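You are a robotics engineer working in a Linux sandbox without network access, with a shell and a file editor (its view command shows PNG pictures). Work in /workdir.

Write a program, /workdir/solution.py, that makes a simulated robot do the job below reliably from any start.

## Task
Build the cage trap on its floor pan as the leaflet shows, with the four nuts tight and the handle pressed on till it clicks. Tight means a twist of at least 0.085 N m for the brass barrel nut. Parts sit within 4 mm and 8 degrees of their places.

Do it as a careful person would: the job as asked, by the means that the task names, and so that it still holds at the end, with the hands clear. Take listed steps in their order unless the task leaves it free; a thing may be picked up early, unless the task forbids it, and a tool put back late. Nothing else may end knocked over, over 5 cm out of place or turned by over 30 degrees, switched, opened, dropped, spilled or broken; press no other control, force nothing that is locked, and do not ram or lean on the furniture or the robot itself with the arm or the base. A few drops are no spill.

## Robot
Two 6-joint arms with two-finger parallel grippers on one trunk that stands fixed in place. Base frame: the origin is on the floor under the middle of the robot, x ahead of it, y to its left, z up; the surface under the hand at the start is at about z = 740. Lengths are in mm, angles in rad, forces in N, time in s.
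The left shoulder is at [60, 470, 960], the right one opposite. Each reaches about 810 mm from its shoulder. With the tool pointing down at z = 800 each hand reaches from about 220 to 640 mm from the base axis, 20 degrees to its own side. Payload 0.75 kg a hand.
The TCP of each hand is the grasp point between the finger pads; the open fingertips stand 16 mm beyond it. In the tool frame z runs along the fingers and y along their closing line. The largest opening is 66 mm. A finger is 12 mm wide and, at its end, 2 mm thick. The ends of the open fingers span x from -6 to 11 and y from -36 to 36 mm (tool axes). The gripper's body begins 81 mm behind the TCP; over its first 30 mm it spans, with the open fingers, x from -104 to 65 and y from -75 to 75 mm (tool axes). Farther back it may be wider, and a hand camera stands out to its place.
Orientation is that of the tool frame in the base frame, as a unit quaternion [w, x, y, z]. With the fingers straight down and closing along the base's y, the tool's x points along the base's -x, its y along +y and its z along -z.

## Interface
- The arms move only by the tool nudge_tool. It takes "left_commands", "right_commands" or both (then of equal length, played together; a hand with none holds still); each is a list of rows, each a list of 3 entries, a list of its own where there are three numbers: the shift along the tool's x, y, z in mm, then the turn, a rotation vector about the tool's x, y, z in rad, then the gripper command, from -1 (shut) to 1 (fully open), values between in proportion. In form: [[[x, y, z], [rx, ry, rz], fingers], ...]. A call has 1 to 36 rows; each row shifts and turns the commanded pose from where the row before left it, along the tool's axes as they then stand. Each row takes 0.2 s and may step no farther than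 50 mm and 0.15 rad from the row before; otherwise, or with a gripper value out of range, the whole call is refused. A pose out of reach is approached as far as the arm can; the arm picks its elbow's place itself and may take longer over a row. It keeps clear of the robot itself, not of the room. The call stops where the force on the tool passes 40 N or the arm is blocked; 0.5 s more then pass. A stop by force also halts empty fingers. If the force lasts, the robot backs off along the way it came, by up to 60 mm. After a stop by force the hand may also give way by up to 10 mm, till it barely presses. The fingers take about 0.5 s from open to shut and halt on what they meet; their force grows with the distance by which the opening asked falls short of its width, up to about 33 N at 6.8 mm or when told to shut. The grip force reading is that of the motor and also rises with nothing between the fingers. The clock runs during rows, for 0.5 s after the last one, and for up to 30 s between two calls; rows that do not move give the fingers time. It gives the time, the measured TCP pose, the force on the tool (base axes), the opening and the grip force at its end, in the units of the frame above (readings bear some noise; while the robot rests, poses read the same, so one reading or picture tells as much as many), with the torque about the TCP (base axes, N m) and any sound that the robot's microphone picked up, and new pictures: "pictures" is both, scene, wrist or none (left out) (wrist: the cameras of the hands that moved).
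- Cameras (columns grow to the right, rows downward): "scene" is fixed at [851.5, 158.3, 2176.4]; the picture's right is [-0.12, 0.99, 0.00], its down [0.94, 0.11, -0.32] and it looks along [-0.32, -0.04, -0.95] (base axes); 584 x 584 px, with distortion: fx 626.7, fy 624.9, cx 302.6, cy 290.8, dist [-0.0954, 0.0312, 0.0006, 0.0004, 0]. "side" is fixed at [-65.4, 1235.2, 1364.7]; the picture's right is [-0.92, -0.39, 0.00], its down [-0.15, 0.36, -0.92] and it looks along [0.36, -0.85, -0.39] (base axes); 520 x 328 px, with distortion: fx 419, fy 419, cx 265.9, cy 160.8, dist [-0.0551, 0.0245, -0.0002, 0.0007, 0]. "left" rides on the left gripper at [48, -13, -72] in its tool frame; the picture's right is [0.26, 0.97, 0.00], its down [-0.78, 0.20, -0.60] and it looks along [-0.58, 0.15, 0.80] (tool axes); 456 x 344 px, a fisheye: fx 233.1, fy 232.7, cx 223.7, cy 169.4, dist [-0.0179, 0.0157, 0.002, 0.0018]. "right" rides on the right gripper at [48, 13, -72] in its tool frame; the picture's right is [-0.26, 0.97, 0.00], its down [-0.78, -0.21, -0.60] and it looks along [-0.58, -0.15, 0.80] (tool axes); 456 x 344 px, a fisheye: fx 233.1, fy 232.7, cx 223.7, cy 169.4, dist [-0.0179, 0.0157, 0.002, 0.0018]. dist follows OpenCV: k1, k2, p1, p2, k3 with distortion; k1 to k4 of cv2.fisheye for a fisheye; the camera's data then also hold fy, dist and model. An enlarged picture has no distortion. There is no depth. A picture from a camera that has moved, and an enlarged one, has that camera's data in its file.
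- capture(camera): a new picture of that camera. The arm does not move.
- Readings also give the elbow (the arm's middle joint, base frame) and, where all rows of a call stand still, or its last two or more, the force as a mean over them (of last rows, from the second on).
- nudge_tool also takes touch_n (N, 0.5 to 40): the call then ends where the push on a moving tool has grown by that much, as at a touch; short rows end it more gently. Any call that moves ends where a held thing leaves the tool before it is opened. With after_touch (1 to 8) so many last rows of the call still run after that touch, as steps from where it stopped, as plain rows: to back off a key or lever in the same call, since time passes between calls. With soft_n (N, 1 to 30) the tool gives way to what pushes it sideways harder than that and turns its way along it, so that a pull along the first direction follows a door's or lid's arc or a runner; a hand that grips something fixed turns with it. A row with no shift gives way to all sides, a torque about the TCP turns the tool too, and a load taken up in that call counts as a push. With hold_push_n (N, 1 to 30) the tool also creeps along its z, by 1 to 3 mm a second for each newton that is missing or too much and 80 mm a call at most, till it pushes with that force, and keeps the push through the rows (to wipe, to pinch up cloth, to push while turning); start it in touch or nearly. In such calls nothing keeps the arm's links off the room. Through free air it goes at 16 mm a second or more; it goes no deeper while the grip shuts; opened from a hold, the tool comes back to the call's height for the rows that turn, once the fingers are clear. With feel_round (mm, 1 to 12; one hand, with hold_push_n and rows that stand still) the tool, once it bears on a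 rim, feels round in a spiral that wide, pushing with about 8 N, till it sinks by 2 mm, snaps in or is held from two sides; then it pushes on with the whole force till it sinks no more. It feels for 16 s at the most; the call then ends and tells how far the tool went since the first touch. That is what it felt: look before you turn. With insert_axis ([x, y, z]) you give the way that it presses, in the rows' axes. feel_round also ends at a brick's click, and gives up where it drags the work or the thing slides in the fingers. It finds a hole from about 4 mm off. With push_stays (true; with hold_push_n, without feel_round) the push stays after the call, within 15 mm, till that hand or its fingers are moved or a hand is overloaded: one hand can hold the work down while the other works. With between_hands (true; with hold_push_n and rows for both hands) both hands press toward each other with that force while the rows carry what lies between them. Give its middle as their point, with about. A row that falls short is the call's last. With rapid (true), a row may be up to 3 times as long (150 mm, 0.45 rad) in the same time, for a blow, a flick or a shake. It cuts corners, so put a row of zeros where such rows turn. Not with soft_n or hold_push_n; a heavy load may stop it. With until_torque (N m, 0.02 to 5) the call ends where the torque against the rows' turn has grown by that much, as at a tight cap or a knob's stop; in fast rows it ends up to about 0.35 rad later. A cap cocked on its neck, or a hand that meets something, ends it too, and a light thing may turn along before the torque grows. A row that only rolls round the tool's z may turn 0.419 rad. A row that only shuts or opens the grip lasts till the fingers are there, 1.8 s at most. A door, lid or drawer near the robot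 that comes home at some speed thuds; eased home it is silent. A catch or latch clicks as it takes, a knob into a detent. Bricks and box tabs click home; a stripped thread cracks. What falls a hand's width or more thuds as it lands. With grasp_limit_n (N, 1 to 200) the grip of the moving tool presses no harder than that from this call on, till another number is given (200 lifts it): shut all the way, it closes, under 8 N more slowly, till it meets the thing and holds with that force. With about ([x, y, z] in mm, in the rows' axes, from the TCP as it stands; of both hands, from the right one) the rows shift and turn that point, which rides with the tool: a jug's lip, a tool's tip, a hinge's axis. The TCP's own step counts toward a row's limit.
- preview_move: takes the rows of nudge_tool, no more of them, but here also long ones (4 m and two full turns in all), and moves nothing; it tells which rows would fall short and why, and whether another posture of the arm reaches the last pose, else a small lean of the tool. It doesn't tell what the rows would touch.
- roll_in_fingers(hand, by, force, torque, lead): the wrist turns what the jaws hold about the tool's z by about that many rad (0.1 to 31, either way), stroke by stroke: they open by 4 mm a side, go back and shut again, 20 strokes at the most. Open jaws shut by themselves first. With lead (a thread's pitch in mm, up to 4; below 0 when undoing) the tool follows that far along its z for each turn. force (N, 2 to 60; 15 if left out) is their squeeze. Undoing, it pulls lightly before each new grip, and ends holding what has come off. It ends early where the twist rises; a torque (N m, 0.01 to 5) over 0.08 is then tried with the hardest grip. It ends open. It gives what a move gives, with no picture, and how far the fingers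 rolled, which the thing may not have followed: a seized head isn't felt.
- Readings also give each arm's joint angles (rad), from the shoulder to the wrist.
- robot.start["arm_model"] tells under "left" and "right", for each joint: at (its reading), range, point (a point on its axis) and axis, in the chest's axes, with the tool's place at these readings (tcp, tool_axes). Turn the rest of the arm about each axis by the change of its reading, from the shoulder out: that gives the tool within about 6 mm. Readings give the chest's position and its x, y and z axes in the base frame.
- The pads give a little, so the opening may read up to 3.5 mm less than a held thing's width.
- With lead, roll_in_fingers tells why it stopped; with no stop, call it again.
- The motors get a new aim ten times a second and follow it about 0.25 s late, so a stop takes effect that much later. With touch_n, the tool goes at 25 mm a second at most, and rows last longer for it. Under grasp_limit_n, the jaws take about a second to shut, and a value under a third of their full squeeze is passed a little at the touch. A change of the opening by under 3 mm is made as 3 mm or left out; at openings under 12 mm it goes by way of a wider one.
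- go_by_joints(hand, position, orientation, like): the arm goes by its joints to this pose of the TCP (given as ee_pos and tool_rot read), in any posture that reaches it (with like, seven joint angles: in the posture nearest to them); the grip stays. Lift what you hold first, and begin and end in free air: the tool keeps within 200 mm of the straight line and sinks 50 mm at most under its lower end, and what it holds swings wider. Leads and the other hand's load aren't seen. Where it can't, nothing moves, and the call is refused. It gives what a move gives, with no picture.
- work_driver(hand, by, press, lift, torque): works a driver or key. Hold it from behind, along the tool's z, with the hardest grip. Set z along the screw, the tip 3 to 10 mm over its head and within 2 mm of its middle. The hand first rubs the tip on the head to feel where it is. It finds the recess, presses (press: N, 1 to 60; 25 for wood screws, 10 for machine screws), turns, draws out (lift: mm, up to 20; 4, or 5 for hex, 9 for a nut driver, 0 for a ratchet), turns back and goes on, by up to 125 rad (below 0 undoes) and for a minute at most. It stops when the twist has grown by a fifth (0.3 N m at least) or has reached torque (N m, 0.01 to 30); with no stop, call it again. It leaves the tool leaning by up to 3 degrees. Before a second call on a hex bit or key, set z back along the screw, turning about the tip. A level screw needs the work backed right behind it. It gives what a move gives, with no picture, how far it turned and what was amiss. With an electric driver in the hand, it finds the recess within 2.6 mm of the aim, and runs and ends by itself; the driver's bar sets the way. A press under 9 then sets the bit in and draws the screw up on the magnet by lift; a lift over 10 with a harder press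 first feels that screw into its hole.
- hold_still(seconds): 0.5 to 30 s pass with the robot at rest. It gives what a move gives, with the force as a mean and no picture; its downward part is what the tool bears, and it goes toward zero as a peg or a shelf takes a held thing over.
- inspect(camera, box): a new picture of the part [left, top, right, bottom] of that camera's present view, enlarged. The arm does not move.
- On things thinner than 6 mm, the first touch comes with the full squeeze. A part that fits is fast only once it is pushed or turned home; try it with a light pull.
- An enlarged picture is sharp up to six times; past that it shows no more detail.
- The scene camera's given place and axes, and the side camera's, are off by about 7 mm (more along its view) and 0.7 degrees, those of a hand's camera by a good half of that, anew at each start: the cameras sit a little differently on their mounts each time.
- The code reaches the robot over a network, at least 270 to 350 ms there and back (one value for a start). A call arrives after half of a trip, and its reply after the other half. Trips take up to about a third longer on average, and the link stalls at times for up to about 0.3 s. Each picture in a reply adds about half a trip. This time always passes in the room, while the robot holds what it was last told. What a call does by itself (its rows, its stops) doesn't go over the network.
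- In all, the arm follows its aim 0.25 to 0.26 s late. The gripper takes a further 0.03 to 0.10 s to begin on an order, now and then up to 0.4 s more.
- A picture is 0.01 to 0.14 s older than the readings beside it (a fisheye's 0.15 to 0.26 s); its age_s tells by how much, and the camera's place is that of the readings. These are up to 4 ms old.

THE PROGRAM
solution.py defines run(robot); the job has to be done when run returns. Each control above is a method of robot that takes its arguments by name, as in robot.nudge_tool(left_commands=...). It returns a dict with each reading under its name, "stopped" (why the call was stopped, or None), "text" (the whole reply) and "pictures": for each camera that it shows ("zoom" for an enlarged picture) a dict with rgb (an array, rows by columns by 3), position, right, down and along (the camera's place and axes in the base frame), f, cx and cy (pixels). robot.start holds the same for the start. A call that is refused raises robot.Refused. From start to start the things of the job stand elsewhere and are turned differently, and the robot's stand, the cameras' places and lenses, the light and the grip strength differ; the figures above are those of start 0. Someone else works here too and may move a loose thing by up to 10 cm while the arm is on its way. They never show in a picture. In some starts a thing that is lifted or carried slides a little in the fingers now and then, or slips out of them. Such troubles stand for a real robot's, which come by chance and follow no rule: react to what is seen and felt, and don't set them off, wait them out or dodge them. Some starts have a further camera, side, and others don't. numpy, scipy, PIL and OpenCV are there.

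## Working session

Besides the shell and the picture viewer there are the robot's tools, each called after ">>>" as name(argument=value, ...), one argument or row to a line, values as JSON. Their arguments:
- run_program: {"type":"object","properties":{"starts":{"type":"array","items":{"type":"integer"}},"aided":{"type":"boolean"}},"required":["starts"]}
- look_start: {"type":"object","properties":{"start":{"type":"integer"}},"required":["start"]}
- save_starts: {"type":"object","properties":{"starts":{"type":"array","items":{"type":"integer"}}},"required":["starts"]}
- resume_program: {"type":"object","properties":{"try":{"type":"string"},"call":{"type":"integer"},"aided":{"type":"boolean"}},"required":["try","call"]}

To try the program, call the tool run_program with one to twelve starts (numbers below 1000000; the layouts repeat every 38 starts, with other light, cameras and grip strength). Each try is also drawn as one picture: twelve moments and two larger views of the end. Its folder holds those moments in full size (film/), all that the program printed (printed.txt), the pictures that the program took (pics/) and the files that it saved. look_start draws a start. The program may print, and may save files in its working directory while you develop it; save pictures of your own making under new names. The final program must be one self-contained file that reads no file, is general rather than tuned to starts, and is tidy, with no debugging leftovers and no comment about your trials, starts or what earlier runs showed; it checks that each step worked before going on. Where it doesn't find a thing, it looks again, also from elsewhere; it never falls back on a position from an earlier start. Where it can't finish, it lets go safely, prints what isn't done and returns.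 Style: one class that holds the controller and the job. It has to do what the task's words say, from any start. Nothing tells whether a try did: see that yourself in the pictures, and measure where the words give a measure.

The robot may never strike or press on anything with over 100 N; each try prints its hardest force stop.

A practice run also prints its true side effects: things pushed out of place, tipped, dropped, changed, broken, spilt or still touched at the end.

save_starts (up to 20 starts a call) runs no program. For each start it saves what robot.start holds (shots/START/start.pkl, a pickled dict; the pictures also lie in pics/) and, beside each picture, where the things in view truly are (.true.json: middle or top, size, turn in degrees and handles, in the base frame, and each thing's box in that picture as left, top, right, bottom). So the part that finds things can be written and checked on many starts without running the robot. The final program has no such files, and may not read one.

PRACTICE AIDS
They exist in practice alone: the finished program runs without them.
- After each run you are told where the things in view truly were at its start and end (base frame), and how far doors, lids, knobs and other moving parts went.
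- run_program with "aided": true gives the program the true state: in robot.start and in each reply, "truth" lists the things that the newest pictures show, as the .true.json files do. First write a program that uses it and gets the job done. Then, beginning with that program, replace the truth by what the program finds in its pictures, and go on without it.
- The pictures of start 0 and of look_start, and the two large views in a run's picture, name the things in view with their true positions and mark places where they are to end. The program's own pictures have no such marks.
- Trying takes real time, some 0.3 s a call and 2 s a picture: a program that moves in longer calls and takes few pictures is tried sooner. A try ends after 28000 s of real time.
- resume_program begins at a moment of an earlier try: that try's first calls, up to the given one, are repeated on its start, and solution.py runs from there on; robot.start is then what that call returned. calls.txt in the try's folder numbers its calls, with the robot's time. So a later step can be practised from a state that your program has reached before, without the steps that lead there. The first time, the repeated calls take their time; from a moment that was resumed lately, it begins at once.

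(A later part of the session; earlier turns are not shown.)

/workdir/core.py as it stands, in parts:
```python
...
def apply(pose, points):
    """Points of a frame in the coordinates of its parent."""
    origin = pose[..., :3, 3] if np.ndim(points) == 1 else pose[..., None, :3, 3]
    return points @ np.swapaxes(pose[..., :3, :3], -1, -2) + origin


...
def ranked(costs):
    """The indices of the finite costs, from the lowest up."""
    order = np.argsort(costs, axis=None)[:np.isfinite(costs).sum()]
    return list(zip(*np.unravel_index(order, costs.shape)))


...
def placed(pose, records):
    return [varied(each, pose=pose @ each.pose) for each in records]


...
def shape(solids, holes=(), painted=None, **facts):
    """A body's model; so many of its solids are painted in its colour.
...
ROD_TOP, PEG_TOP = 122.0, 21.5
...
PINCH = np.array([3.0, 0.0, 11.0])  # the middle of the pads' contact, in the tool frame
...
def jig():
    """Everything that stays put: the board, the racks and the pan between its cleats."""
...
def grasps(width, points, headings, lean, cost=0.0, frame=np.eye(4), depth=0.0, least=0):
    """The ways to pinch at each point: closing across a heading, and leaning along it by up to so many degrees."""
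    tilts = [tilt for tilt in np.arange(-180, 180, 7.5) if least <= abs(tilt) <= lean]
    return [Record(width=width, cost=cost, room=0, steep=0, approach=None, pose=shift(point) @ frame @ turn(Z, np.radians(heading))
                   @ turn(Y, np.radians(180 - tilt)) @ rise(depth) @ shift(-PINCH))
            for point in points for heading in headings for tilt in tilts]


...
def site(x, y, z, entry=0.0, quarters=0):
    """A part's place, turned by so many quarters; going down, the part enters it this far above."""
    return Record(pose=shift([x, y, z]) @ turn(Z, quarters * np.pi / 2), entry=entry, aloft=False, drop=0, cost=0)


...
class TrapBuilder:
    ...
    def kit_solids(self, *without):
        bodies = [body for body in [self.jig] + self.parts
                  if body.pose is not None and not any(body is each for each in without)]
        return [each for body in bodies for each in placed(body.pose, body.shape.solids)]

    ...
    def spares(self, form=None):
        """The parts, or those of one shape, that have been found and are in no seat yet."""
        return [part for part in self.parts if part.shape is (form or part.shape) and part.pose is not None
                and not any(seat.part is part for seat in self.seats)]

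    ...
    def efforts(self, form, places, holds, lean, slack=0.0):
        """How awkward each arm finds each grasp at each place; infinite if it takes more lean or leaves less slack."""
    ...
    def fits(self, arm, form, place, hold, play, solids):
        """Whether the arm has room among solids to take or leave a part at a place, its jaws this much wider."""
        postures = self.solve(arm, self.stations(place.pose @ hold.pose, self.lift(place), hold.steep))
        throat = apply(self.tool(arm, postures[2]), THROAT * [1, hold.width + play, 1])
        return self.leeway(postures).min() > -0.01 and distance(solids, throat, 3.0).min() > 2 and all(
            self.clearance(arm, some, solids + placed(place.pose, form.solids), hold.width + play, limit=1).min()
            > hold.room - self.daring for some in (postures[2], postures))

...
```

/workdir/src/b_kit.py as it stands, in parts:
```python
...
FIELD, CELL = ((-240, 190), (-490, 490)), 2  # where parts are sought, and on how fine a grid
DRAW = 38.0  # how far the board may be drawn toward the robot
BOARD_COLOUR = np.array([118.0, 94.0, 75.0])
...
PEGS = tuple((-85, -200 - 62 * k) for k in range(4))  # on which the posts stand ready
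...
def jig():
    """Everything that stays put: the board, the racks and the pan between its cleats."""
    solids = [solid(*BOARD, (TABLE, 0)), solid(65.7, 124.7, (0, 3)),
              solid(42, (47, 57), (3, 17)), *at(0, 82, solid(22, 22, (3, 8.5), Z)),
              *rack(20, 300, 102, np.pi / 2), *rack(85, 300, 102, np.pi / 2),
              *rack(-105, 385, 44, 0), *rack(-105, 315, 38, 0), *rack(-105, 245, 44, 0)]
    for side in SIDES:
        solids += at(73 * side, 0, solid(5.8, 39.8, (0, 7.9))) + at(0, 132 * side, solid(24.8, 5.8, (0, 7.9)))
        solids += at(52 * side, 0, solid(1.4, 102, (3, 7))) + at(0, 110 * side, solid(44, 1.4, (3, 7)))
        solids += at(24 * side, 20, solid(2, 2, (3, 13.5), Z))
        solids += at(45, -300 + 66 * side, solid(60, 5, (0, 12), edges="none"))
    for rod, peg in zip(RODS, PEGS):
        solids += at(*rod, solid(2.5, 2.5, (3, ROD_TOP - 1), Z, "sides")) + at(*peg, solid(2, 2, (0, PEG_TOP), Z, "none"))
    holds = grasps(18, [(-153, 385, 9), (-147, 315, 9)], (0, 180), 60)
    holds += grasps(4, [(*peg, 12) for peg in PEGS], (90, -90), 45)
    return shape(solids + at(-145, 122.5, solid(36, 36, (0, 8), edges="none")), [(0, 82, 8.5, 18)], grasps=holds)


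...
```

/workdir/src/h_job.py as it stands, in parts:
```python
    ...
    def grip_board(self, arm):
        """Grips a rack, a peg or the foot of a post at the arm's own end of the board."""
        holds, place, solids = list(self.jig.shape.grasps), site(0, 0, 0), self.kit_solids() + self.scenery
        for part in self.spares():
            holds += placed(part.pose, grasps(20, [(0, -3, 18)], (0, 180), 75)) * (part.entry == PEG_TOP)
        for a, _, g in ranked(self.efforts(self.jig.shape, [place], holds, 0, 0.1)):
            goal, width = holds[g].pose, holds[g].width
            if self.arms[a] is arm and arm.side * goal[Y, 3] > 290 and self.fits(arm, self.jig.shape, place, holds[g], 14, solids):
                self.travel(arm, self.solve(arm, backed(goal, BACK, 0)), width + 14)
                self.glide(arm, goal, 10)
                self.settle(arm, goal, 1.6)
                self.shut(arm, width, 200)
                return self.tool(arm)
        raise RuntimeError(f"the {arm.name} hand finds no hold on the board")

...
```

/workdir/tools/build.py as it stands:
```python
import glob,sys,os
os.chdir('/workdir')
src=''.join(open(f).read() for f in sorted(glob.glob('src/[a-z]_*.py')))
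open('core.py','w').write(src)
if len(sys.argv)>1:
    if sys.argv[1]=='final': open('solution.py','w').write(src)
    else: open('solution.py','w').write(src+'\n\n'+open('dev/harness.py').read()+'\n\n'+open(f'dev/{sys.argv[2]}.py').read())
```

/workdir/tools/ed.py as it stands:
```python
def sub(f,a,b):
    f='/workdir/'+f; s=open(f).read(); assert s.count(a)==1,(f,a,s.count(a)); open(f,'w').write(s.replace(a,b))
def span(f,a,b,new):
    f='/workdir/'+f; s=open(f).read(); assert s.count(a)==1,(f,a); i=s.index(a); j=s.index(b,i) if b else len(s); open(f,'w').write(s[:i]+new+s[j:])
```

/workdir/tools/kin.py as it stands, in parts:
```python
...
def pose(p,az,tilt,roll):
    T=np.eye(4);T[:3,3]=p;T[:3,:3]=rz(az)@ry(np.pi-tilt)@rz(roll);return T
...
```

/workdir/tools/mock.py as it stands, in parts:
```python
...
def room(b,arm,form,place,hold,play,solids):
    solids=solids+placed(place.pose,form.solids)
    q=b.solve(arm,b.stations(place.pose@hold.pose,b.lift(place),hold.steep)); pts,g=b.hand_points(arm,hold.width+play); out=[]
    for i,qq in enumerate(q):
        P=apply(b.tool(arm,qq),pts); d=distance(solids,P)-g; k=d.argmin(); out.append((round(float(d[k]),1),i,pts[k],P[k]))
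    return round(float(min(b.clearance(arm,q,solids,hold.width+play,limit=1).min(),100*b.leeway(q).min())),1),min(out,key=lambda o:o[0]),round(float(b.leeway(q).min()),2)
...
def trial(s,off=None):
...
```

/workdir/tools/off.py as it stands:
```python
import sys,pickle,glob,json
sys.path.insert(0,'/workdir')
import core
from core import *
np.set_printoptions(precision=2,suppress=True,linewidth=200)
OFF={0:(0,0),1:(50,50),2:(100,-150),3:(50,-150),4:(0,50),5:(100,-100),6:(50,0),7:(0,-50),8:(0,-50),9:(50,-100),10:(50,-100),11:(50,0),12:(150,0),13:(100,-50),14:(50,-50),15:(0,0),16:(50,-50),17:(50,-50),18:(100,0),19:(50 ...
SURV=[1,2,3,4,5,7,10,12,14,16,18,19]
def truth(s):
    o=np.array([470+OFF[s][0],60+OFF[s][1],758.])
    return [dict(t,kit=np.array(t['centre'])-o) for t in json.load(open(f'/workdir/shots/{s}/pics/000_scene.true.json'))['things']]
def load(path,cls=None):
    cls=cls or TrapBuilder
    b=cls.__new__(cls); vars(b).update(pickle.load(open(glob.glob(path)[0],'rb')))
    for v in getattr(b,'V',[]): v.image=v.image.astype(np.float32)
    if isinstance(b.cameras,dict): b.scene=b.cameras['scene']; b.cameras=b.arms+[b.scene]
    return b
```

```bash
cd /workdir; cat src/a_head.py
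```

```text
"""Builds the cage trap on its floor pan with two arms.

Lengths are in mm, angles in rad. Poses are 4 x 4 matrices in the kit frame: its origin is on the
board under the middle of the pan, z points up and -y toward the trap's door.

The cameras and arms are first calibrated against the jig (board, racks and pan). Each part is then
found by fitting its edge model to pictures, gripped, measured again in the fingers, lowered into
its place and checked there.
"""
import contextlib
import functools
import itertools
import time
from types import SimpleNamespace as Record

import cv2
import numpy as np
from numpy.linalg import inv, norm
from scipy.spatial.transform import Rotation

X, Y, Z = range(3)
SIDES = (-1, 1)
CORNERS = tuple(itertools.product(SIDES, SIDES))


# ---------------------------------------------------------------- poses

def shift(offset):
    """The translation by each offset."""
    pose = np.tile(np.eye(4), np.shape(offset)[:-1] + (1, 1))
    pose[..., :3, 3] = offset
    return pose


def rise(height):
    """The translation along z by each height."""
    return shift(np.multiply.outer(height, [0, 0, 1]))


def turn(axis, angle):
    """The rotation about a coordinate axis by each angle."""
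    pose = np.tile(np.eye(4), np.shape(angle) + (1, 1))
    a, b = (axis + 1) % 3, (axis + 2) % 3
    pose[..., a, a] = pose[..., b, b] = np.cos(angle)
    pose[..., b, a], pose[..., a, b] = np.sin(angle), -np.sin(angle)
    return pose


def motion(step, pivot=np.zeros(3)):
    """The rigid motion for each step: a shift and a rotation vector about the pivot."""
    pose = shift(step[..., :3] + pivot)
    pose[..., :3, :3] = Rotation.from_rotvec(step[..., 3:].reshape(-1, 3)).as_matrix().reshape(pose[..., :3, :3].shape)
    return pose @ shift(-pivot)


def between(start, end):
    """The shift and rotation vector that lead from one pose to another."""
    spin = Rotation.from_matrix(end[..., :3, :3] @ np.swapaxes(start[..., :3, :3], -1, -2))
    return np.concatenate([end[..., :3, 3] - start[..., :3, 3], spin.as_rotvec()], -1)


def is_near(pose, other, mm, rad):
    return bool((norm(between(pose, other).reshape(2, 3), axis=1) < [mm, rad]).all())


def apply(pose, points):
    """Points of a frame in the coordinates of its parent."""
    origin = pose[..., :3, 3] if np.ndim(points) == 1 else pose[..., None, :3, 3]
    return points @ np.swapaxes(pose[..., :3, :3], -1, -2) + origin


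def unit(vectors):
    return vectors / (norm(vectors, axis=-1, keepdims=True) + 1e-12)


def grid(*axes):
    return np.array(list(itertools.product(*axes)), float)


def ranked(costs):
    """The indices of the finite costs, from the lowest up."""
    order = np.argsort(costs, axis=None)[:np.isfinite(costs).sum()]
    return list(zip(*np.unravel_index(order, costs.shape)))


def spread(mm, rad, frame=np.eye(4)):
    """The covariance of a step with these standard deviations along and about a frame's axes."""
    root = np.kron(np.eye(2), frame[:3, :3]) * np.r_[np.ones(3) * mm, np.ones(3) * rad]
    return root @ root.T


# ---------------------------------------------------------------- solids

def solid(x, y, z, axis=None, edges="all"):
    """A box, or the cylinder along an axis that fills it. An extent is (low, high) or a half width.

    edges tells what pictures show of it: "all", "sides" (a cylinder without its rims) or "none".
    """
    low, high = np.array([sorted(span) if np.ndim(span) else (-span, span) for span in (x, y, z)], float).T
    order = [X, Y, Z] if axis is None else [(axis + 1) % 3, (axis + 2) % 3, axis]
    pose = shift((low + high) / 2)
    pose[:3, :3] = np.eye(3)[:, order]
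    return Record(pose=pose, half=((high - low) / 2)[order], round=axis is not None, edges=edges)


def varied(record, **changes):
    return Record(**{**vars(record), **changes})


def placed(pose, records):
    return [varied(each, pose=pose @ each.pose) for each in records]


def grown(solids, margin):
    return [varied(each, half=each.half + margin) for each in solids]


def at(x, y, *solids):
    return placed(shift([x, y, 0]), solids)


def packed(solids):
    """The poses, half sizes and roundness of solids as arrays."""
    return tuple(np.array([getattr(each, key) for each in solids]) for key in ("pose", "half", "round"))


def distance(solids, points, limit=30.0):
    """The signed distance from each point to the nearest solid, up to a limit."""
    result = np.full(len(points), limit)
    poses, halves, rounds = packed(solids)
    centres, reaches = poses[:, :3, 3], np.einsum("nij,nj->ni", abs(poses[:, :3, :3]), halves) + limit
    points = np.ascontiguousarray(points.T)
    for k in np.flatnonzero(((centres + reaches > points.min(1)) & (centres - reaches < points.max(1))).all(1)):
        near = np.flatnonzero((abs(points[1:] - centres[k, 1:, None]) < reaches[k, 1:, None]).all(0))
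        local = abs(poses[k, :3, :3].T @ (points[:, near] - centres[k, :, None]))
        if rounds[k]:
            gaps = np.array([np.hypot(local[X], local[Y]), local[Z]]) - halves[k, 1:, None]
        else:
            gaps = local - halves[k, :, None]
        result[near] = np.minimum(result[near], norm(np.maximum(gaps, 0), axis=0) + np.minimum(gaps.max(0), 0))
    return result


def hidden(solids, points, eye):
    """Whether a solid lies between each point and the eye."""
    poses, halves, rounds = packed(solids)
    centres = poses[:, :3, 3] - eye
    ray, k = np.nonzero((centres ** 2).sum(1) - (unit(points - eye) @ centres.T) ** 2 < (halves ** 2).sum(1))
    start = np.einsum("ni,nij->nj", -centres, poses[:, :3, :3])[k]
    way = np.einsum("ni,nij->nj", points[ray] - eye, poses[k, :3, :3]) + 1e-9
    half, is_round = halves[k] - 0.15, rounds[k, None] & [True, True, False]
    square = (way[:, :2] ** 2).sum(1, keepdims=True)
    closest = -(start * way)[:, :2].sum(1, keepdims=True) / square
    chord = (half[:, :1] ** 2 - ((start + closest * way)[:, :2] ** 2).sum(1, keepdims=True)) / square
    middle = np.where(is_round, closest, -start / way)
    reach = np.where(is_round, np.sign(chord) * np.sqrt(abs(chord)), half / abs(way))
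    crossed = np.maximum((middle - reach).max(1), 0) < np.minimum((middle + reach).min(1), 1)
    return np.bincount(ray[crossed], minlength=len(points)) > 0


def circle(radius, z):
    """Points about 0.7 mm apart on a level circle, and its tangents there."""
    angle = np.linspace(0, 2 * np.pi, int(9 * radius), endpoint=False)
    cos, sin = np.cos(angle), np.sin(angle)
    return np.c_[radius * cos, radius * sin, 0 * angle + z], np.c_[-sin, cos, 0 * angle]


def edge_samples(solids, holes):
    """Rows of point, tangent and radius; a radius marks an axis whose contour depends on the view."""
    rows = []
    for x, y, z, radius in holes:
        points, tangents = circle(radius, z)
        rows.append(np.c_[points + [x, y, 0], tangents, np.zeros(len(points))])
    for each in solids:
        creases = []
        if each.round and each.edges != "none":
            axis = apply(each.pose, grid([0], [0], np.arange(0.5 - each.half[Z], each.half[Z])))
            rows += [np.c_[axis, np.tile([*each.pose[:3, Z], side * each.half[X]], (len(axis), 1))] for side in SIDES]
        if each.round and each.edges == "all":
            creases = [(*circle(each.half[X], side * each.half[Z]), np.eye(3)[Z]) for side in SIDES]
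        elif each.edges == "all":
            for axis in (X, Y, Z):
                points = grid(*[np.arange(0.5 - h, h) if k == axis else (-h, h) for k, h in enumerate(each.half)])
                creases.append((points, np.tile(np.eye(3)[axis], (len(points), 1)), np.eye(3)[axis - 1]))
        for points, tangents, across in creases:
            # An edge shows where one or three of the four quarters around it are filled.
            quarters = [points + 0.2 * (a * across + b * np.cross(tangents, across)) for a, b in CORNERS]
            real = sum(distance(solids, apply(each.pose, quarter), 1.0) < 0 for quarter in quarters) % 2 == 1
            rows.append(np.c_[apply(each.pose, points), tangents @ each.pose[:3, :3].T, np.zeros(len(points))][real])
    return np.concatenate(rows)


def skin(solids, spacing):
    """Points that cover the surfaces of solids."""
    patches = []
    for each in solids:
        points = grid(*[np.linspace(-1, 1, 2 + each.round + int(2 * h / spacing)) for h in each.half])
        points = points[abs(points).max(1) == 1]
        if each.round:
            points[:, :2] = unit(points[:, :2]) * abs(points[:, :2]).max(1, keepdims=True)
        patches.append(apply(each.pose, points * each.half))
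    return np.concatenate(patches)


def shape(solids, holes=(), painted=None, **facts):
    """A body's model; so many of its solids are painted in its colour.

    The facts of a part are its name, colour and mass (kg), its grasps, the orientations in which it rests,
    its likes (the poses in which it is the same), the squeeze that it bears (N), its twins (those in which it looks much the same),
    whether it is round, whether it goes into grooves, and by how much it may lean and be short of its seat when it is let go.
    """
    points, paint = skin(solids, 6), skin(solids[:painted], 4)
    low, high = points.min(0), points.max(0)
    return varied(Record(solids=solids, edges=edge_samples(solids, holes), skin=points,
                         paint=0.8 * paint[::1 + len(paint) // 80] + 0.2 * paint.mean(0),
                         corners=grid(*zip(low, high)), middle=(low + high) / 2,
                         squeeze=200, twins=np.eye(4)[None], round=False, slotted=False, lean=0.0, drops=(0,)), **facts)
```

```bash
cd /workdir/tools; cat > t_board.py <<'E'
from mock import *
import mock
class B2(B):
    def assemble(self):
        b=self
        holds, place, solids = list(self.jig.shape.grasps), site(0, 0, 0), self.kit_solids() + self.scenery
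        for part in self.spares():
            holds += placed(part.pose, grasps(20, [(0, -3, 18)], (0, 180), 75)) * (part.entry == PEG_TOP)
        e=self.efforts(self.jig.shape,[place],holds,0,0.1)
        for a,_,g in ranked(e):
            arm=self.arms[a]
            if arm.side*holds[g].pose[1,3]>290:
                print(arm.name,apply(holds[g].pose,PINCH),holds[g].pose[:3,2],holds[g].pose[:3,0],round(e[a,0,g],1),room(b,arm,self.jig.shape,place,holds[g],14,solids),self.fits(arm,self.jig.shape,place,holds[g],14,solids))
        sys.exit()
mock.B=B2
trial(12)
E
OMP_NUM_THREADS=1 python3 t_board.py | cut -c1-260 | head -50
```

```text
left [-147.  315.    9.] [ 0.  0. -1.] [-1.  0. -0.] 3.6 (-8.1, (-4.0, 1, array([-23. , -66.5, -79. ]), array([-121.  ,  248.5 ,  115.67])), 0.56) False
left [-147.  315.    9.] [-0.13  0.   -0.99] [-0.99  0.    0.13] 3.6 (-8.1, (-4.0, 1, array([-23. , -66.5, -79. ]), array([-107.3 ,  248.5 ,  111.36])), 0.57) False
right [ -85. -327.   18.] [ 0.13  0.   -0.99] [-0.99  0.   -0.13] 3.6 (-4.8, (-2.7, 2, array([ -5.4, -66.5, -79. ]), array([ -88.42, -393.5 ,  108.33])), 0.48) False
right [ -85. -324.   12.] [-0.    0.13 -0.99] [-0.    0.99  0.13] 3.6 (-12.9, (-8.6, 2, array([ 12.2,   0. , -79. ]), array([ -85.  , -326.63,  102.43])), 0.43) False
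right [ -85. -324.   12.] [ 0.    0.13 -0.99] [-0.   -0.99 -0.13] 3.6 (-14.0, (-8.8, 2, array([ 55.2 ,  -4.  , -75.33]), array([ -81.  , -387.02,   90.78])), 0.42) False
right [ -85. -324.   12.] [ 0. -0. -1.] [-0.  1. -0.] 3.6 (-14.0, (-9.0, 2, array([  3.4,   0. , -79. ]), array([ -85. , -323.6,  102. ])), 0.4) False
right [ -85. -324.   12.] [-0.    0.26 -0.97] [-0.    0.97  0.26] 3.6 (-14.1, (-9.3, 2, array([-39.,   0., -88.]), array([ -85.  , -390.19,   96.76])), 0.45) False
right [ -85. -324.   12.] [ 0.    0.26 -0.97] [-0.   -0.97 -0.26] 3.6 (-14.0, (-8.8, 2, array([ 46.4 ,  -4.  , -75.33]), array([ -81.  , -388.27,   84.16])), 0.44) False
right [ -85. -327.   18.] [ 0.26  0.   -0.97] [-0.97  0.   -0.26] 3.6 (-3.2, (-1.6, 2, array([-14.2,   9.5, -79. ]), array([ -91.68, -317.5 ,  109.39])), 0.5) False
right [ -85. -324.   12.] [ 0.  0. -1.] [-0. -1. -0.] 3.6 (-14.0, (-9.0, 2, array([  3.4,   0. , -79. ]), array([ -85. , -324.4,  102. ])), 0.39) False
right [ -85. -327.   18.] [ 0.  0. -1.] [-1.  0. -0.] 3.6 (-6.5, (-3.0, 2, array([  3.4, -57. , -79. ]), array([ -85.4, -384. ,  108. ])), 0.4) False
left [-147.  315.    9.] [-0.26  0.   -0.97] [-0.97  0.    0.26] 3.6 (-8.1, (-4.0, 1, array([-23. , -66.5, -79. ]), array([-94.28, 248.5 , 105.3 ])), 0.49) False
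right [ -85. -324.   12.] [ 0.    0.38 -0.92] [-0.   -0.92 -0.38] 3.6 (-19.0, (-12.5, 2, array([ 28.,   0., -88.]), array([ -85.  , -384.98,   93.9 ])), 0.45) False
right [ -85. -324.   12.] [-0.    0.38 -0.92] [-0.    0.92  0.38] 3.6 (-18.4, (-11.5, 2, array([-23. ,   0. , -94.5]), array([ -85.  , -388.39,   99.52])), 0.45) False
right [ -85. -324.   12.] [ 0.   -0.13 -0.99] [-0.    0.99 -0.13] 3.6 (-14.0, (-8.8, 2, array([ 55.2 ,  -4.  , -75.33]), array([ -89.  , -260.98,   90.78])), 0.36) False
right [ -85. -324.   12.] [-0.   -0.13 -0.99] [-0.   -0.99  0.13] 3.7 (-12.9, (-8.6, 2, array([ 12.2,   0. , -79. ]), array([ -85.  , -321.37,  102.43])), 0.35) False
right [ -85. -327.   18.] [ 0.26 -0.   -0.97] [ 0.97 -0.    0.26] 3.7 (-12.7, (-8.8, 2, array([ 20.,  -4., -66.]), array([ -88.51, -323.  ,   96.78])), 0.4) False
left [-147.  315.    9.] [ 0.13  0.   -0.99] [-0.99  0.   -0.13] 3.7 (-6.5, (-4.0, 2, array([-14.2, -66.5, -79. ]), array([-141.69,  248.5 ,  100.48])), 0.37) False
right [ -85. -324.   12.] [ 0.    0.5  -0.87] [-0.   -0.87 -0.5 ] 3.7 (-17.7, (-11.6, 2, array([ 21.,   0., -79.]), array([ -85.  , -384.59,   80.94])), 0.44) False
right [ -85. -324.   12.] [-0.    0.5  -0.87] [-0.    0.87  0.5 ] 3.7 (-20.7, (-12.9, 2, array([-12.2,   0. , -88. ]), array([ -85.  , -386.66,   90.14])), 0.44) False
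right [ -85. -327.   18.] [ 0.13 -0.   -0.99] [ 0.99 -0.    0.13] 3.7 (-9.2, (-5.5, 2, array([ 20.,  -4., -66.]), array([ -78.2 , -323.  ,   96.56])), 0.3) False
right [ -85. -324.   12.] [ 0.   -0.26 -0.97] [-0.    0.97 -0.26] 3.7 (-12.7, (-8.8, 2, array([ 46.4 ,  -4.  , -75.33]), array([ -89.  , -259.73,   84.16])), 0.3) False
left [-147.  315.    9.] [-0.38  0.   -0.92] [-0.92  0.    0.38] 3.7 (-15.5, (-7.5, 2, array([-114.,  -27., -135.]), array([ 16.97, 288.  ,  99.11])), 0.4) False
right [ -85. -327.   18.] [-0.13  0.   -0.99] [-0.99  0.    0.13] 3.7 (-9.2, (-5.5, 2, array([ 20.,   4., -66.]), array([ -91.8 , -323.  ,   96.56])), 0.3) False
right [ -85. -324.   12.] [-0.   -0.26 -0.97] [-0.   -0.97  0.26] 3.7 (-14.1, (-9.3, 2, array([-39.,   0., -88.]), array([ -85.  , -257.81,   96.76])), 0.29) False
right [ -85. -327.   18.] [ 0.38  0.   -0.92] [-0.92  0.   -0.38] 3.8 (-2.4, (-0.5, 2, array([-25.6,  47. , -70. ]), array([ -89.57, -280.  ,  103.78])), 0.32) False
right [ -85. -324.   12.] [ 0.    0.61 -0.79] [-0.   -0.79 -0.61] 3.8 (-19.3, (-12.9, 2, array([ 12.2,   0. , -79. ]), array([ -85.  , -386.09,   77.8 ])), 0.42) False
right [ -85. -324.   12.] [-0.    0.61 -0.79] [-0.    0.79  0.61] 3.8 (-20.7, (-13.2, 2, array([  1.2,   0. , -88. ]), array([ -85.  , -385.7 ,   89.45])), 0.42) False
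right [ -85. -327.   18.] [ 0.38 -0.   -0.92] [ 0.92 -0.    0.38] 3.8 (-11.2, (-7.9, 2, array([ 37.6,  -4. , -66. ]), array([ -82.5 , -323.  ,  102.38])), 0.3) False
right [ -85. -327.   18.] [-0.  0. -1.] [ 1. -0. -0.] 3.8 (-4.8, (-3.0, 2, array([  3.4, -66.5, -79. ]), array([ -84.6, -260.5,  108. ])), 0.25) False
right [ -85. -324.   12.] [ 0.   -0.38 -0.92] [-0.    0.92 -0.38] 3.9 (-19.0, (-12.5, 2, array([ 28.,   0., -88.]), array([ -85.  , -263.02,   93.9 ])), 0.23) False
right [ -85. -327.   18.] [-0.13  0.   -0.99] [ 0.99 -0.   -0.13] 3.9 (-6.5, (-3.8, 2, array([  3.4,  -9.5, -79. ]), array([ -72.86, -317.5 ,  107.18])), 0.21) False
left [-147.  315.    9.] [-0.5   0.   -0.87] [-0.87  0.    0.5 ] 3.9 (-17.3, (-8.5, 3, array([-101.75,   27.  , -147.  ]), array([ 22.72, 342.  ,  98.46])), 0.29) False
right [ -85. -324.   12.] [ 0.    0.71 -0.71] [-0.   -0.71 -0.71] 3.9 (-17.7, (-11.4, 1, array([-14.2,   0. , -79. ]), array([ -85.  , -387.26,   99.59])), 0.39) False
right [ -85. -324.   12.] [-0.   -0.38 -0.92] [-0.   -0.92  0.38] 3.9 (-20.8, (-12.7, 1, array([-77.25,   0.  , -99.  ]), array([ -85.  , -201.39,   98.31])), 0.22) False
right [ -85. -324.   12.] [-0.    0.71 -0.71] [-0.    0.71  0.71] 3.9 (-20.7, (-13.3, 2, array([ 14.6,   0. , -88. ]), array([ -85.  , -385.8 ,   90.21])), 0.39) False
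left [-147.  315.    9.] [ 0.26  0.   -0.97] [-0.97  0.   -0.26] 4.0 (-4.8, (-2.7, 2, array([-23. , -66.5, -79. ]), array([-145.18,  248.5 ,  102.66])), 0.18) False
right [ -85. -327.   18.] [-0.26  0.   -0.97] [-0.97  0.    0.26] 4.0 (-12.7, (-8.8, 2, array([ 20.,   4., -66.]), array([ -81.49, -323.  ,   96.78])), 0.13) False
right [ -85. -327.   18.] [-0.26  0.   -0.97] [ 0.97 -0.   -0.26] 4.0 (-4.8, (-3.0, 2, array([ -5.4,  -9.5, -79. ]), array([ -69.82, -317.5 ,  107.11])), -0.01) False
left [-147.  315.    9.] [ 0.13 -0.   -0.99] [ 0.99 -0.    0.13] 4.0 (-6.5, (-3.9, 2, array([ 21. ,  66.5, -79. ]), array([-140.9 ,  248.5 ,  100.58])), 0.16) False
left [-147.  315.    9.] [ 0.26 -0.   -0.97] [ 0.97 -0.    0.26] 4.1 (-3.2, (-1.6, 2, array([ 21. ,  66.5, -79. ]), array([-152.91,  248.5 ,  100.59])), 0.16) False
right [ -85. -327.   18.] [ 0.5   0.   -0.87] [-0.87  0.   -0.5 ] 4.1 (-1.1, (0.2, 2, array([-27.84,  47.  , -56.  ]), array([ -91.79, -280.  ,   91.44])), 0.17) False
right [ -85. -327.   18.] [ 0.79 -0.   -0.61] [ 0.61 -0.    0.79] 4.1 (1.0, (1.8, 2, array([-13.38, -33.12, -14.  ]), array([-114.81, -293.88,   20.22])), 0.28) True
right [ -85. -327.   18.] [ 0.79  0.   -0.61] [-0.61  0.   -0.79] 4.1 (1.0, (5.4, 2, array([ 15.26,  33.12, -14.  ]), array([-112.3 , -293.88,   23.49])), 0.27) True
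right [ -85. -324.   12.] [ 0.   -0.5  -0.87] [-0.    0.87 -0.5 ] 4.1 (-17.7, (-11.6, 2, array([ 21.,   0., -79.]), array([ -85.  , -263.41,   80.94])), 0.13) False
right [ -85. -327.   18.] [ 0.5  -0.   -0.87] [ 0.87 -0.    0.5 ] 4.2 (-6.6, (-3.9, 2, array([ 46.4,  -4. , -66. ]), array([ -85.91, -323.  ,  106.38])), 0.16) False
left [-147.  315.    9.] [-0.61  0.   -0.79] [-0.79  0.    0.61] 4.2 (-17.3, (-8.3, 1, array([ -77.25,   27.  , -147.  ]), array([ 23.  , 342.  ,  98.72])), 0.12) False
right [ -85. -386.   12.] [-0.    0.13 -0.99] [-0.    0.99  0.13] 4.2 (-12.9, (-8.6, 2, array([ 12.2,   0. , -79. ]), array([ -85.  , -388.63,  102.43])), 0.48) False
right [ -85. -386.   12.] [ 0. -0. -1.] [-0.  1. -0.] 4.2 (-14.5, (-9.0, 2, array([  3.4,   0. , -79. ]), array([ -85. , -385.6,  102. ])), 0.47) False
right [ -85. -389.   18.] [ 0.13  0.   -0.99] [-0.99  0.   -0.13] 4.2 (-4.8, (-2.7, 2, array([ -5.4,  -9.5, -79. ]), array([ -88.42, -398.5 ,  108.33])), 0.54) False
```

```bash
cd /workdir/tools; OMP_NUM_THREADS=1 python3 t_board.py | grep "^left" | grep -v " 315\. " | cut -c1-230 | head -30; OMP_NUM_THREADS=1 python3 t_board.py | grep "True" | cut -c1-230
```

```text
left [-153.  385.    9.] [-0.13  0.   -0.99] [-0.99  0.    0.13] 4.3 (-11.3, (-7.3, 2, array([  3.4,   0. , -79. ]), array([-141.65,  385.  ,   98.28])), 0.61) False
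left [-153.  385.    9.] [ 0.  0. -1.] [-1.  0. -0.] 4.3 (-9.7, (-7.0, 2, array([-23.,   0., -79.]), array([-127.,  385.,   99.])), 0.52) False
left [-153.  385.    9.] [-0.26  0.   -0.97] [-0.97  0.    0.26] 4.3 (-12.4, (-7.8, 3, array([-39.,   0., -88.]), array([-86.81, 385.  ,  98.76])), 0.53) False
left [-153.  385.    9.] [-0.38  0.   -0.92] [-0.92  0.    0.38] 4.4 (-12.4, (-7.3, 2, array([ -39. ,    0. , -100.5]), array([-71.53, 385.  ,  95.94])), 0.44) False
left [-153.  385.    9.] [ 0.13  0.   -0.99] [-0.99  0.   -0.13] 4.4 (-9.7, (-5.5, 2, array([-14.2,   0. , -79. ]), array([-147.69,  385.  ,  100.48])), 0.33) False
left [-153.  385.    9.] [-0.5   0.   -0.87] [-0.87  0.    0.5 ] 4.5 (-17.4, (-9.2, 1, array([-101.75,  -27.  , -135.  ]), array([ 19.05, 358.  ,  97.5 ])), 0.34) False
left [-153.  385.    9.] [-0.61  0.   -0.79] [-0.79  0.    0.61] 4.7 (-17.4, (-9.1, 1, array([ -89.5,  -27. , -135. ]), array([ 19.41, 358.  ,  81.74])), 0.19) False
left [-153.  385.    9.] [ 0.26  0.   -0.97] [-0.97  0.   -0.26] 4.9 (-4.8, (-2.6, 2, array([-23.,   0., -79.]), array([-151.18,  385.  ,  102.66])), 0.13) False
left [-153.  385.    9.] [-0.71  0.   -0.71] [-0.71  0.    0.71] 5.2 (-19.3, (-9.6, 2, array([-114.,    0., -111.]), array([ 16.  , 385.  ,  12.54])), 0.02) False
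right [ -85. -327.   18.] [ 0.79 -0.   -0.61] [ 0.61 -0.    0.79] 4.1 (1.0, (1.8, 2, array([-13.38, -33.12, -14.  ]), array([-114.81, -293.88,   20.22])), 0.28) True
right [ -85. -327.   18.] [ 0.79  0.   -0.61] [-0.61  0.   -0.79] 4.1 (1.0, (5.4, 2, array([ 15.26,  33.12, -14.  ]), array([-112.3 , -293.88,   23.49])), 0.27) True
right [ -85. -327.   18.] [ 0.71 -0.   -0.71] [ 0.71 -0.    0.71] 4.3 (1.0, (5.7, 2, array([-13.38, -33.12, -14.  ]), array([-114.26, -293.88,   24.09])), 0.15) True
right [ -85. -327.   18.] [ 0.71  0.   -0.71] [-0.71  0.   -0.71] 4.3 (1.0, (6.2, 1, array([ -2.5, -17. ,  16. ]), array([ -89.36, -344.  ,   30.14])), 0.14) True
right [ -85. -389.   18.] [ 0.79 -0.   -0.61] [ 0.61 -0.    0.79] 5.0 (1.0, (3.0, 2, array([-114.,  -27.,  -99.]), array([-243.49, -362.  ,   -7.86])), 0.17) True
right [ -85. -389.   18.] [ 0.71 -0.   -0.71] [ 0.71 -0.    0.71] 5.2 (1.0, (6.1, 2, array([ 55.2,  -4. , -66. ]), array([-102.54, -385.  ,  109.36])), 0.09) True
```

```bash
cd /workdir; python3 - <<'E'
import sys; sys.path.insert(0,'tools')
from ed import *
sub('src/b_kit.py',"""    holds = grasps(18, [(-153, 385, 9), (-147, 315, 9)], (0, 180), 60)
    holds += grasps(4, [(*peg, 12) for peg in PEGS], (90, -90), 45)
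""","""    holds = grasps(18, [(-153, 385, 9), (-147, 315, 9), (-153, 245, 9)], (0, 180), 60)
    holds += grasps(18, [(20, 406, 9), (20, 194, 9)], (90, -90), 60) + grasps(4, [(*peg, 12) for peg in PEGS], (90, -90), 45)
""")
E
python3 tools/build.py; cd tools; sed -i 's/>290/>150/' t_board.py; OMP_NUM_THREADS=1 python3 t_board.py | grep "^left" | grep "True\| 20\. " | cut -c1-230
```

```text
left [-153.  245.    9.] [ 0.71 -0.   -0.71] [ 0.71 -0.    0.71] 3.5 (0.2, (0.8, 2, array([ -2.5, -16. ,  16. ]), array([-153.35,  261.  ,    1.58])), 0.24) True
left [-153.  245.    9.] [ 0.71  0.   -0.71] [-0.71  0.   -0.71] 3.5 (0.2, (0.8, 2, array([ 8.5, 18. , 16. ]), array([-153.35,  263.  ,    1.58])), 0.23) True
left [-153.  245.    9.] [ 0.79 -0.   -0.61] [ 0.61 -0.    0.79] 3.5 (0.2, (0.8, 2, array([ -2.5, -18. ,  16. ]), array([-152.38,  263.  ,    1.59])), 0.29) True
left [ 20. 406.   9.] [ 0.  0. -1.] [-0. -1. -0.] 4.9 (-9.7, (-7.0, 2, array([ 12.2,   0. , -79. ]), array([ 20. , 396.8,  99. ])), 0.14) False
left [ 20. 406.   9.] [ 0. -0. -1.] [-0.  1. -0.] 4.9 (-11.3, (-7.0, 2, array([-23.,   0., -79.]), array([ 20., 380.,  99.])), 0.14) False
left [ 20. 406.   9.] [ 0.   -0.13 -0.99] [-0.    0.99 -0.13] 4.9 (-9.7, (-5.5, 2, array([-14.2,   0. , -79. ]), array([ 20.  , 400.69, 100.48])), 0.14) False
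left [ 20. 406.   9.] [-0.   -0.13 -0.99] [-0.   -0.99  0.13] 4.9 (-9.7, (-5.4, 2, array([ 21.,   0., -79.]), array([ 20.  , 399.9 , 100.58])), 0.14) False
left [ 20. 406.   9.] [ 0.    0.13 -0.99] [-0.   -0.99 -0.13] 4.9 (-11.3, (-7.2, 2, array([  3.4,   0. , -79. ]), array([ 20.  , 393.86,  98.18])), 0.14) False
left [ 20. 406.   9.] [-0.    0.13 -0.99] [-0.    0.99  0.13] 4.9 (-11.3, (-7.3, 2, array([  3.4,   0. , -79. ]), array([ 20.  , 394.65,  98.28])), 0.13) False
left [ 20. 406.   9.] [ 0.   -0.26 -0.97] [-0.    0.97 -0.26] 5.0 (-4.8, (-2.6, 2, array([-23.,   0., -79.]), array([ 20.  , 404.18, 102.66])), 0.13) False
left [ 20. 406.   9.] [-0.   -0.26 -0.97] [-0.   -0.97  0.26] 5.0 (-6.0, (-2.9, 2, array([ 28.8 ,   4.  , -75.33]), array([ 16.  , 403.42,  99.07])), 0.12) False
left [ 20. 406.   9.] [ 0.    0.26 -0.97] [-0.   -0.97 -0.26] 5.0 (-12.4, (-7.7, 2, array([ 28.,   0., -88.]), array([ 20.  , 356.23,  98.16])), 0.12) False
left [ 20. 406.   9.] [-0.    0.26 -0.97] [-0.    0.97  0.26] 5.1 (-13.8, (-7.8, 2, array([-65.,   0., -99.]), array([ 20.  , 311.85,  97.65])), 0.11) False
```

```bash
cd /workdir; python3 - <<'E'
import sys; sys.path.insert(0,'tools')
from ed import *
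sub('src/b_kit.py',"""    holds = grasps(18, [(-153, 385, 9), (-147, 315, 9), (-153, 245, 9)], (0, 180), 60)
    holds += grasps(18, [(20, 406, 9), (20, 194, 9)], (90, -90), 60) + grasps(4, [(*peg, 12) for peg in PEGS], (90, -90), 45)
""","""    holds = grasps(18, [(-153, 385, 11), (-147, 315, 11), (-153, 245, 11)], (0, 180), 60)
    holds += grasps(18, [(20, 406, 11)], (90, -90), 60) + grasps(4, [(*peg, 12) for peg in PEGS], (90, -90), 45)
""")
sub('src/h_job.py',"arm.side * goal[Y, 3] > 290","arm.side * goal[Y, 3] > 230")
E
python3 tools/build.py; cd tools;  V=1 OMP_NUM_THREADS=1 timeout -s INT 300 python3 mock.py 12 2>&1 | cut -c1-1200 | grep -v "^   plan" | tail -40
```

```text
12 (150, 0) OK sim 1149 calls 500 pics 162 cpu 44 plan 22 route 3  |trea L3 DRAW36 |cup L3 |guar L |post Rdown L,  Rdown R,  Rdown L,  R |pane L25,  L |pane L |roof Rair L |nut Rdown L (l2.0/45),  R (r0.9/45),  Rdown L (l5.2/0),  R (r1.8/30) |hand Rdown L3.0 |leve R |shut Lair R
```

```bash
cd /workdir/tools; (OMP_NUM_THREADS=1 timeout -s INT 500 python3 mock.py 32,150,0 52,150,-100 72,150,50 2 5 2>&1 | cut -c1-600 > /tmp/a.txt &  OMP_NUM_THREADS=1 timeout -s INT 500 python3 mock.py 92,110,-50 112,110,-150 132,150,-50 13 18 2>&1 | cut -c1-600 > /tmp/b.txt; wait); cat /tmp/a.txt /tmp/b.txt | grep -v "^ " | uniq
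```

```text
Trying again, since there is no way to bring the lever to its place.
32 (150, 0) FAILED sim 1080 calls 473 pics 150 cpu 122 plan 26 route 4  |trea L3 DRAW36 |cup L |guar L |post Rdown[nut] Rdown L,  Rdown R,  Rdown L,  R |pane L25,  L |pane L |roof Rair L |nut L (l1.8/30),  R (r1.2/45),  L (l5.2/0),  R (r2.1/30) |hand Rdown L3.0 |leve ERR[no way lever]+++++++++++ FAIL[the lever does not get to its place] |shut Lair R
Traceback (most recent call last):
KeyboardInterrupt
92 (110, -50) OK sim 1076 calls 476 pics 155 cpu 69 plan 12 route 4  |trea L3 DRAW0 DRAW0 DRAW36 |cup R |guar L |post Ldown[nut] Rdown L,  R,  Rdown L,  R |pane L25,  L |pane L |roof R |nut L (l1.9/38),  R (r1.9/38),  L (l5.2/0),  R (r5.2/0) |hand R3.0 |leve R |shut Lair R
112 (110, -150) OK sim 1035 calls 469 pics 146 cpu 19 plan 11 route 3  |trea R3 |cup R |guar Lair R |post Rdown L,  R,  R,  R |pane Lair R25,  Lair~0.22/0.0 R |pane L8 |roof R |nut L DRAW0 DRAW36 (l1.2/45),  R (r1.9/15),  R (l2.0/30),  R (r5.2/0) |hand R3.0 |leve R |shut Lair R
132 (150, -50) FAILED sim 1699 calls 783 pics 344 cpu 65 plan 43 route 4  |trea L3 DRAW36 |cup Rdown Rdown Rdown Rdown Rdown Rdown Rdown Rdown Rdown Rdown Rdown Rdown Rdown Rdown Rdown Rdown FAIL[the bait cup does not get to its place] |guar L |post Rdown L,  Rdown R,  Rdown L,  R |pane Ldown Ldown Ldown Ldown Ldown Ldown Ldown Ldown Ldown Ldown Ldown Ldown Ldown Ldown Ldown Ldown Ldown FAIL[the long panel does not get to its place],  L |pane L |roof Rair L |nut L (l1.7/45),  R (r1.6/45),  L (l2.4/8),  R (r2.4/15) |hand Rdown L3.0 |leve Rdown R |shut Lair R
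13 (100, -50) OK sim 1088 calls 460 pics 160 cpu 50 plan 29 route 4  |trea L3 |cup Rdown L |guar L |post Rdown~0.04/0.0[nut] Rdown Ldown[nut] Rdown[handle] L,  R,  Rdown L,  R |pane L16,  L |pane L |roof R |nut L (l1.8/30),  R (r1.6/38),  R (l5.2/0),  R (r2.7/8) |hand L3.0 |leve R |shut Lair R
18 (100, 0) OK sim 1164 calls 484 pics 172 cpu 63 plan 46 route 6  |trea L3 |cup L3 |guar L |post Rdown~0.04/0.0[nut] Ldown~0.32/-6.0[lever] Rdown L,  Rdown R,  Rdown L,  R |pane L16,  L |pane L |roof Rair L |nut L (l1.6/23),  R (r1.2/45),  Rdown L (l5.2/0),  R (r2.0/23) |hand Rdown L3.0 |leve Rdown R |shut Lair R
```

```bash
cd /workdir; sed -i 's/^DRAW = 38.0/DRAW = 46.0/' src/b_kit.py; python3 tools/build.py; cd tools; (OMP_NUM_THREADS=1 timeout -s INT 100 python3 -u mock.py 52,150,-100 2>&1 | cut -c1-600 > /tmp/a.txt; OMP_NUM_THREADS=1 timeout -s INT 200 python3 -u mock.py 72,150,50 2>&1 | cut -c1-600 >> /tmp/a.txt ) &  OMP_NUM_THREADS=1 timeout -s INT 300 python3 -u mock.py 132,150,-50 152,150,-150 2>&1 | cut -c1-600 > /tmp/b.txt; wait; cat /tmp/a.txt /tmp/b.txt | grep -v "^ " | uniq -c
```

```text
      1 52 (150, -100) OK sim 1007 calls 452 pics 137 cpu 20 plan 11 route 4  DRAW45 |trea L3 |cup R |guar L |post Rdown L,  R,  R,  R |pane Lair R25,  L8 |pane L |roof R |nut L (l1.3/45),  R (r1.9/38),  R (l2.0/23),  R (r5.2/0) |hand R3.0 |leve R |shut Lair R
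      1 72 (150, 50) OK sim 1079 calls 479 pics 150 cpu 70 plan 19 route 5  |trea L3 DRAW0 DRAW45 |cup L |guar L |post Rdown L,  Rdown R,  L,  R |pane L16,  L |pane L |roof Rair L |nut L (l2.1/30),  R (r0.8/52),  L (l5.2/0),  R (r2.0/45) |hand L3.0 |leve Rdown R |shut L
      1 132 (150, -50) FAILED sim 1513 calls 667 pics 237 cpu 84 plan 59 route 5  |trea L3 DRAW45 |cup Rdown Rdown Rdown Rdown Rdown Rdown Rdown Rdown Rdown Rdown Rdown Rdown Rdown Rdown Rdown Rdown FAIL[the bait cup does not get to its place] |guar L |post Rdown Rdown[nut] Rdown[lever] L,  Rdown R,  Rdown L,  R |pane L25,  L |pane L |roof Rair L |nut L (l1.9/45),  R (r1.6/45),  L (l4.4/0),  R (r2.1/8) |hand Rdown L3.0 |leve R |shut Lair R
      1 152 (150, -150) OK sim 1089 calls 485 pics 151 cpu 27 plan 16 route 5  |trea R3 |cup R |guar Lair R DRAW0 DRAW45 |post Rdown[handle] Rdown L,  R,  R,  R |pane Lair R16,  Lair R |pane L8 |roof R |nut R (l0.8/52),  R (r2.1/30),  R (l2.0/45),  R (r5.2/0) |hand R3.0 |leve R |shut Lair R
```

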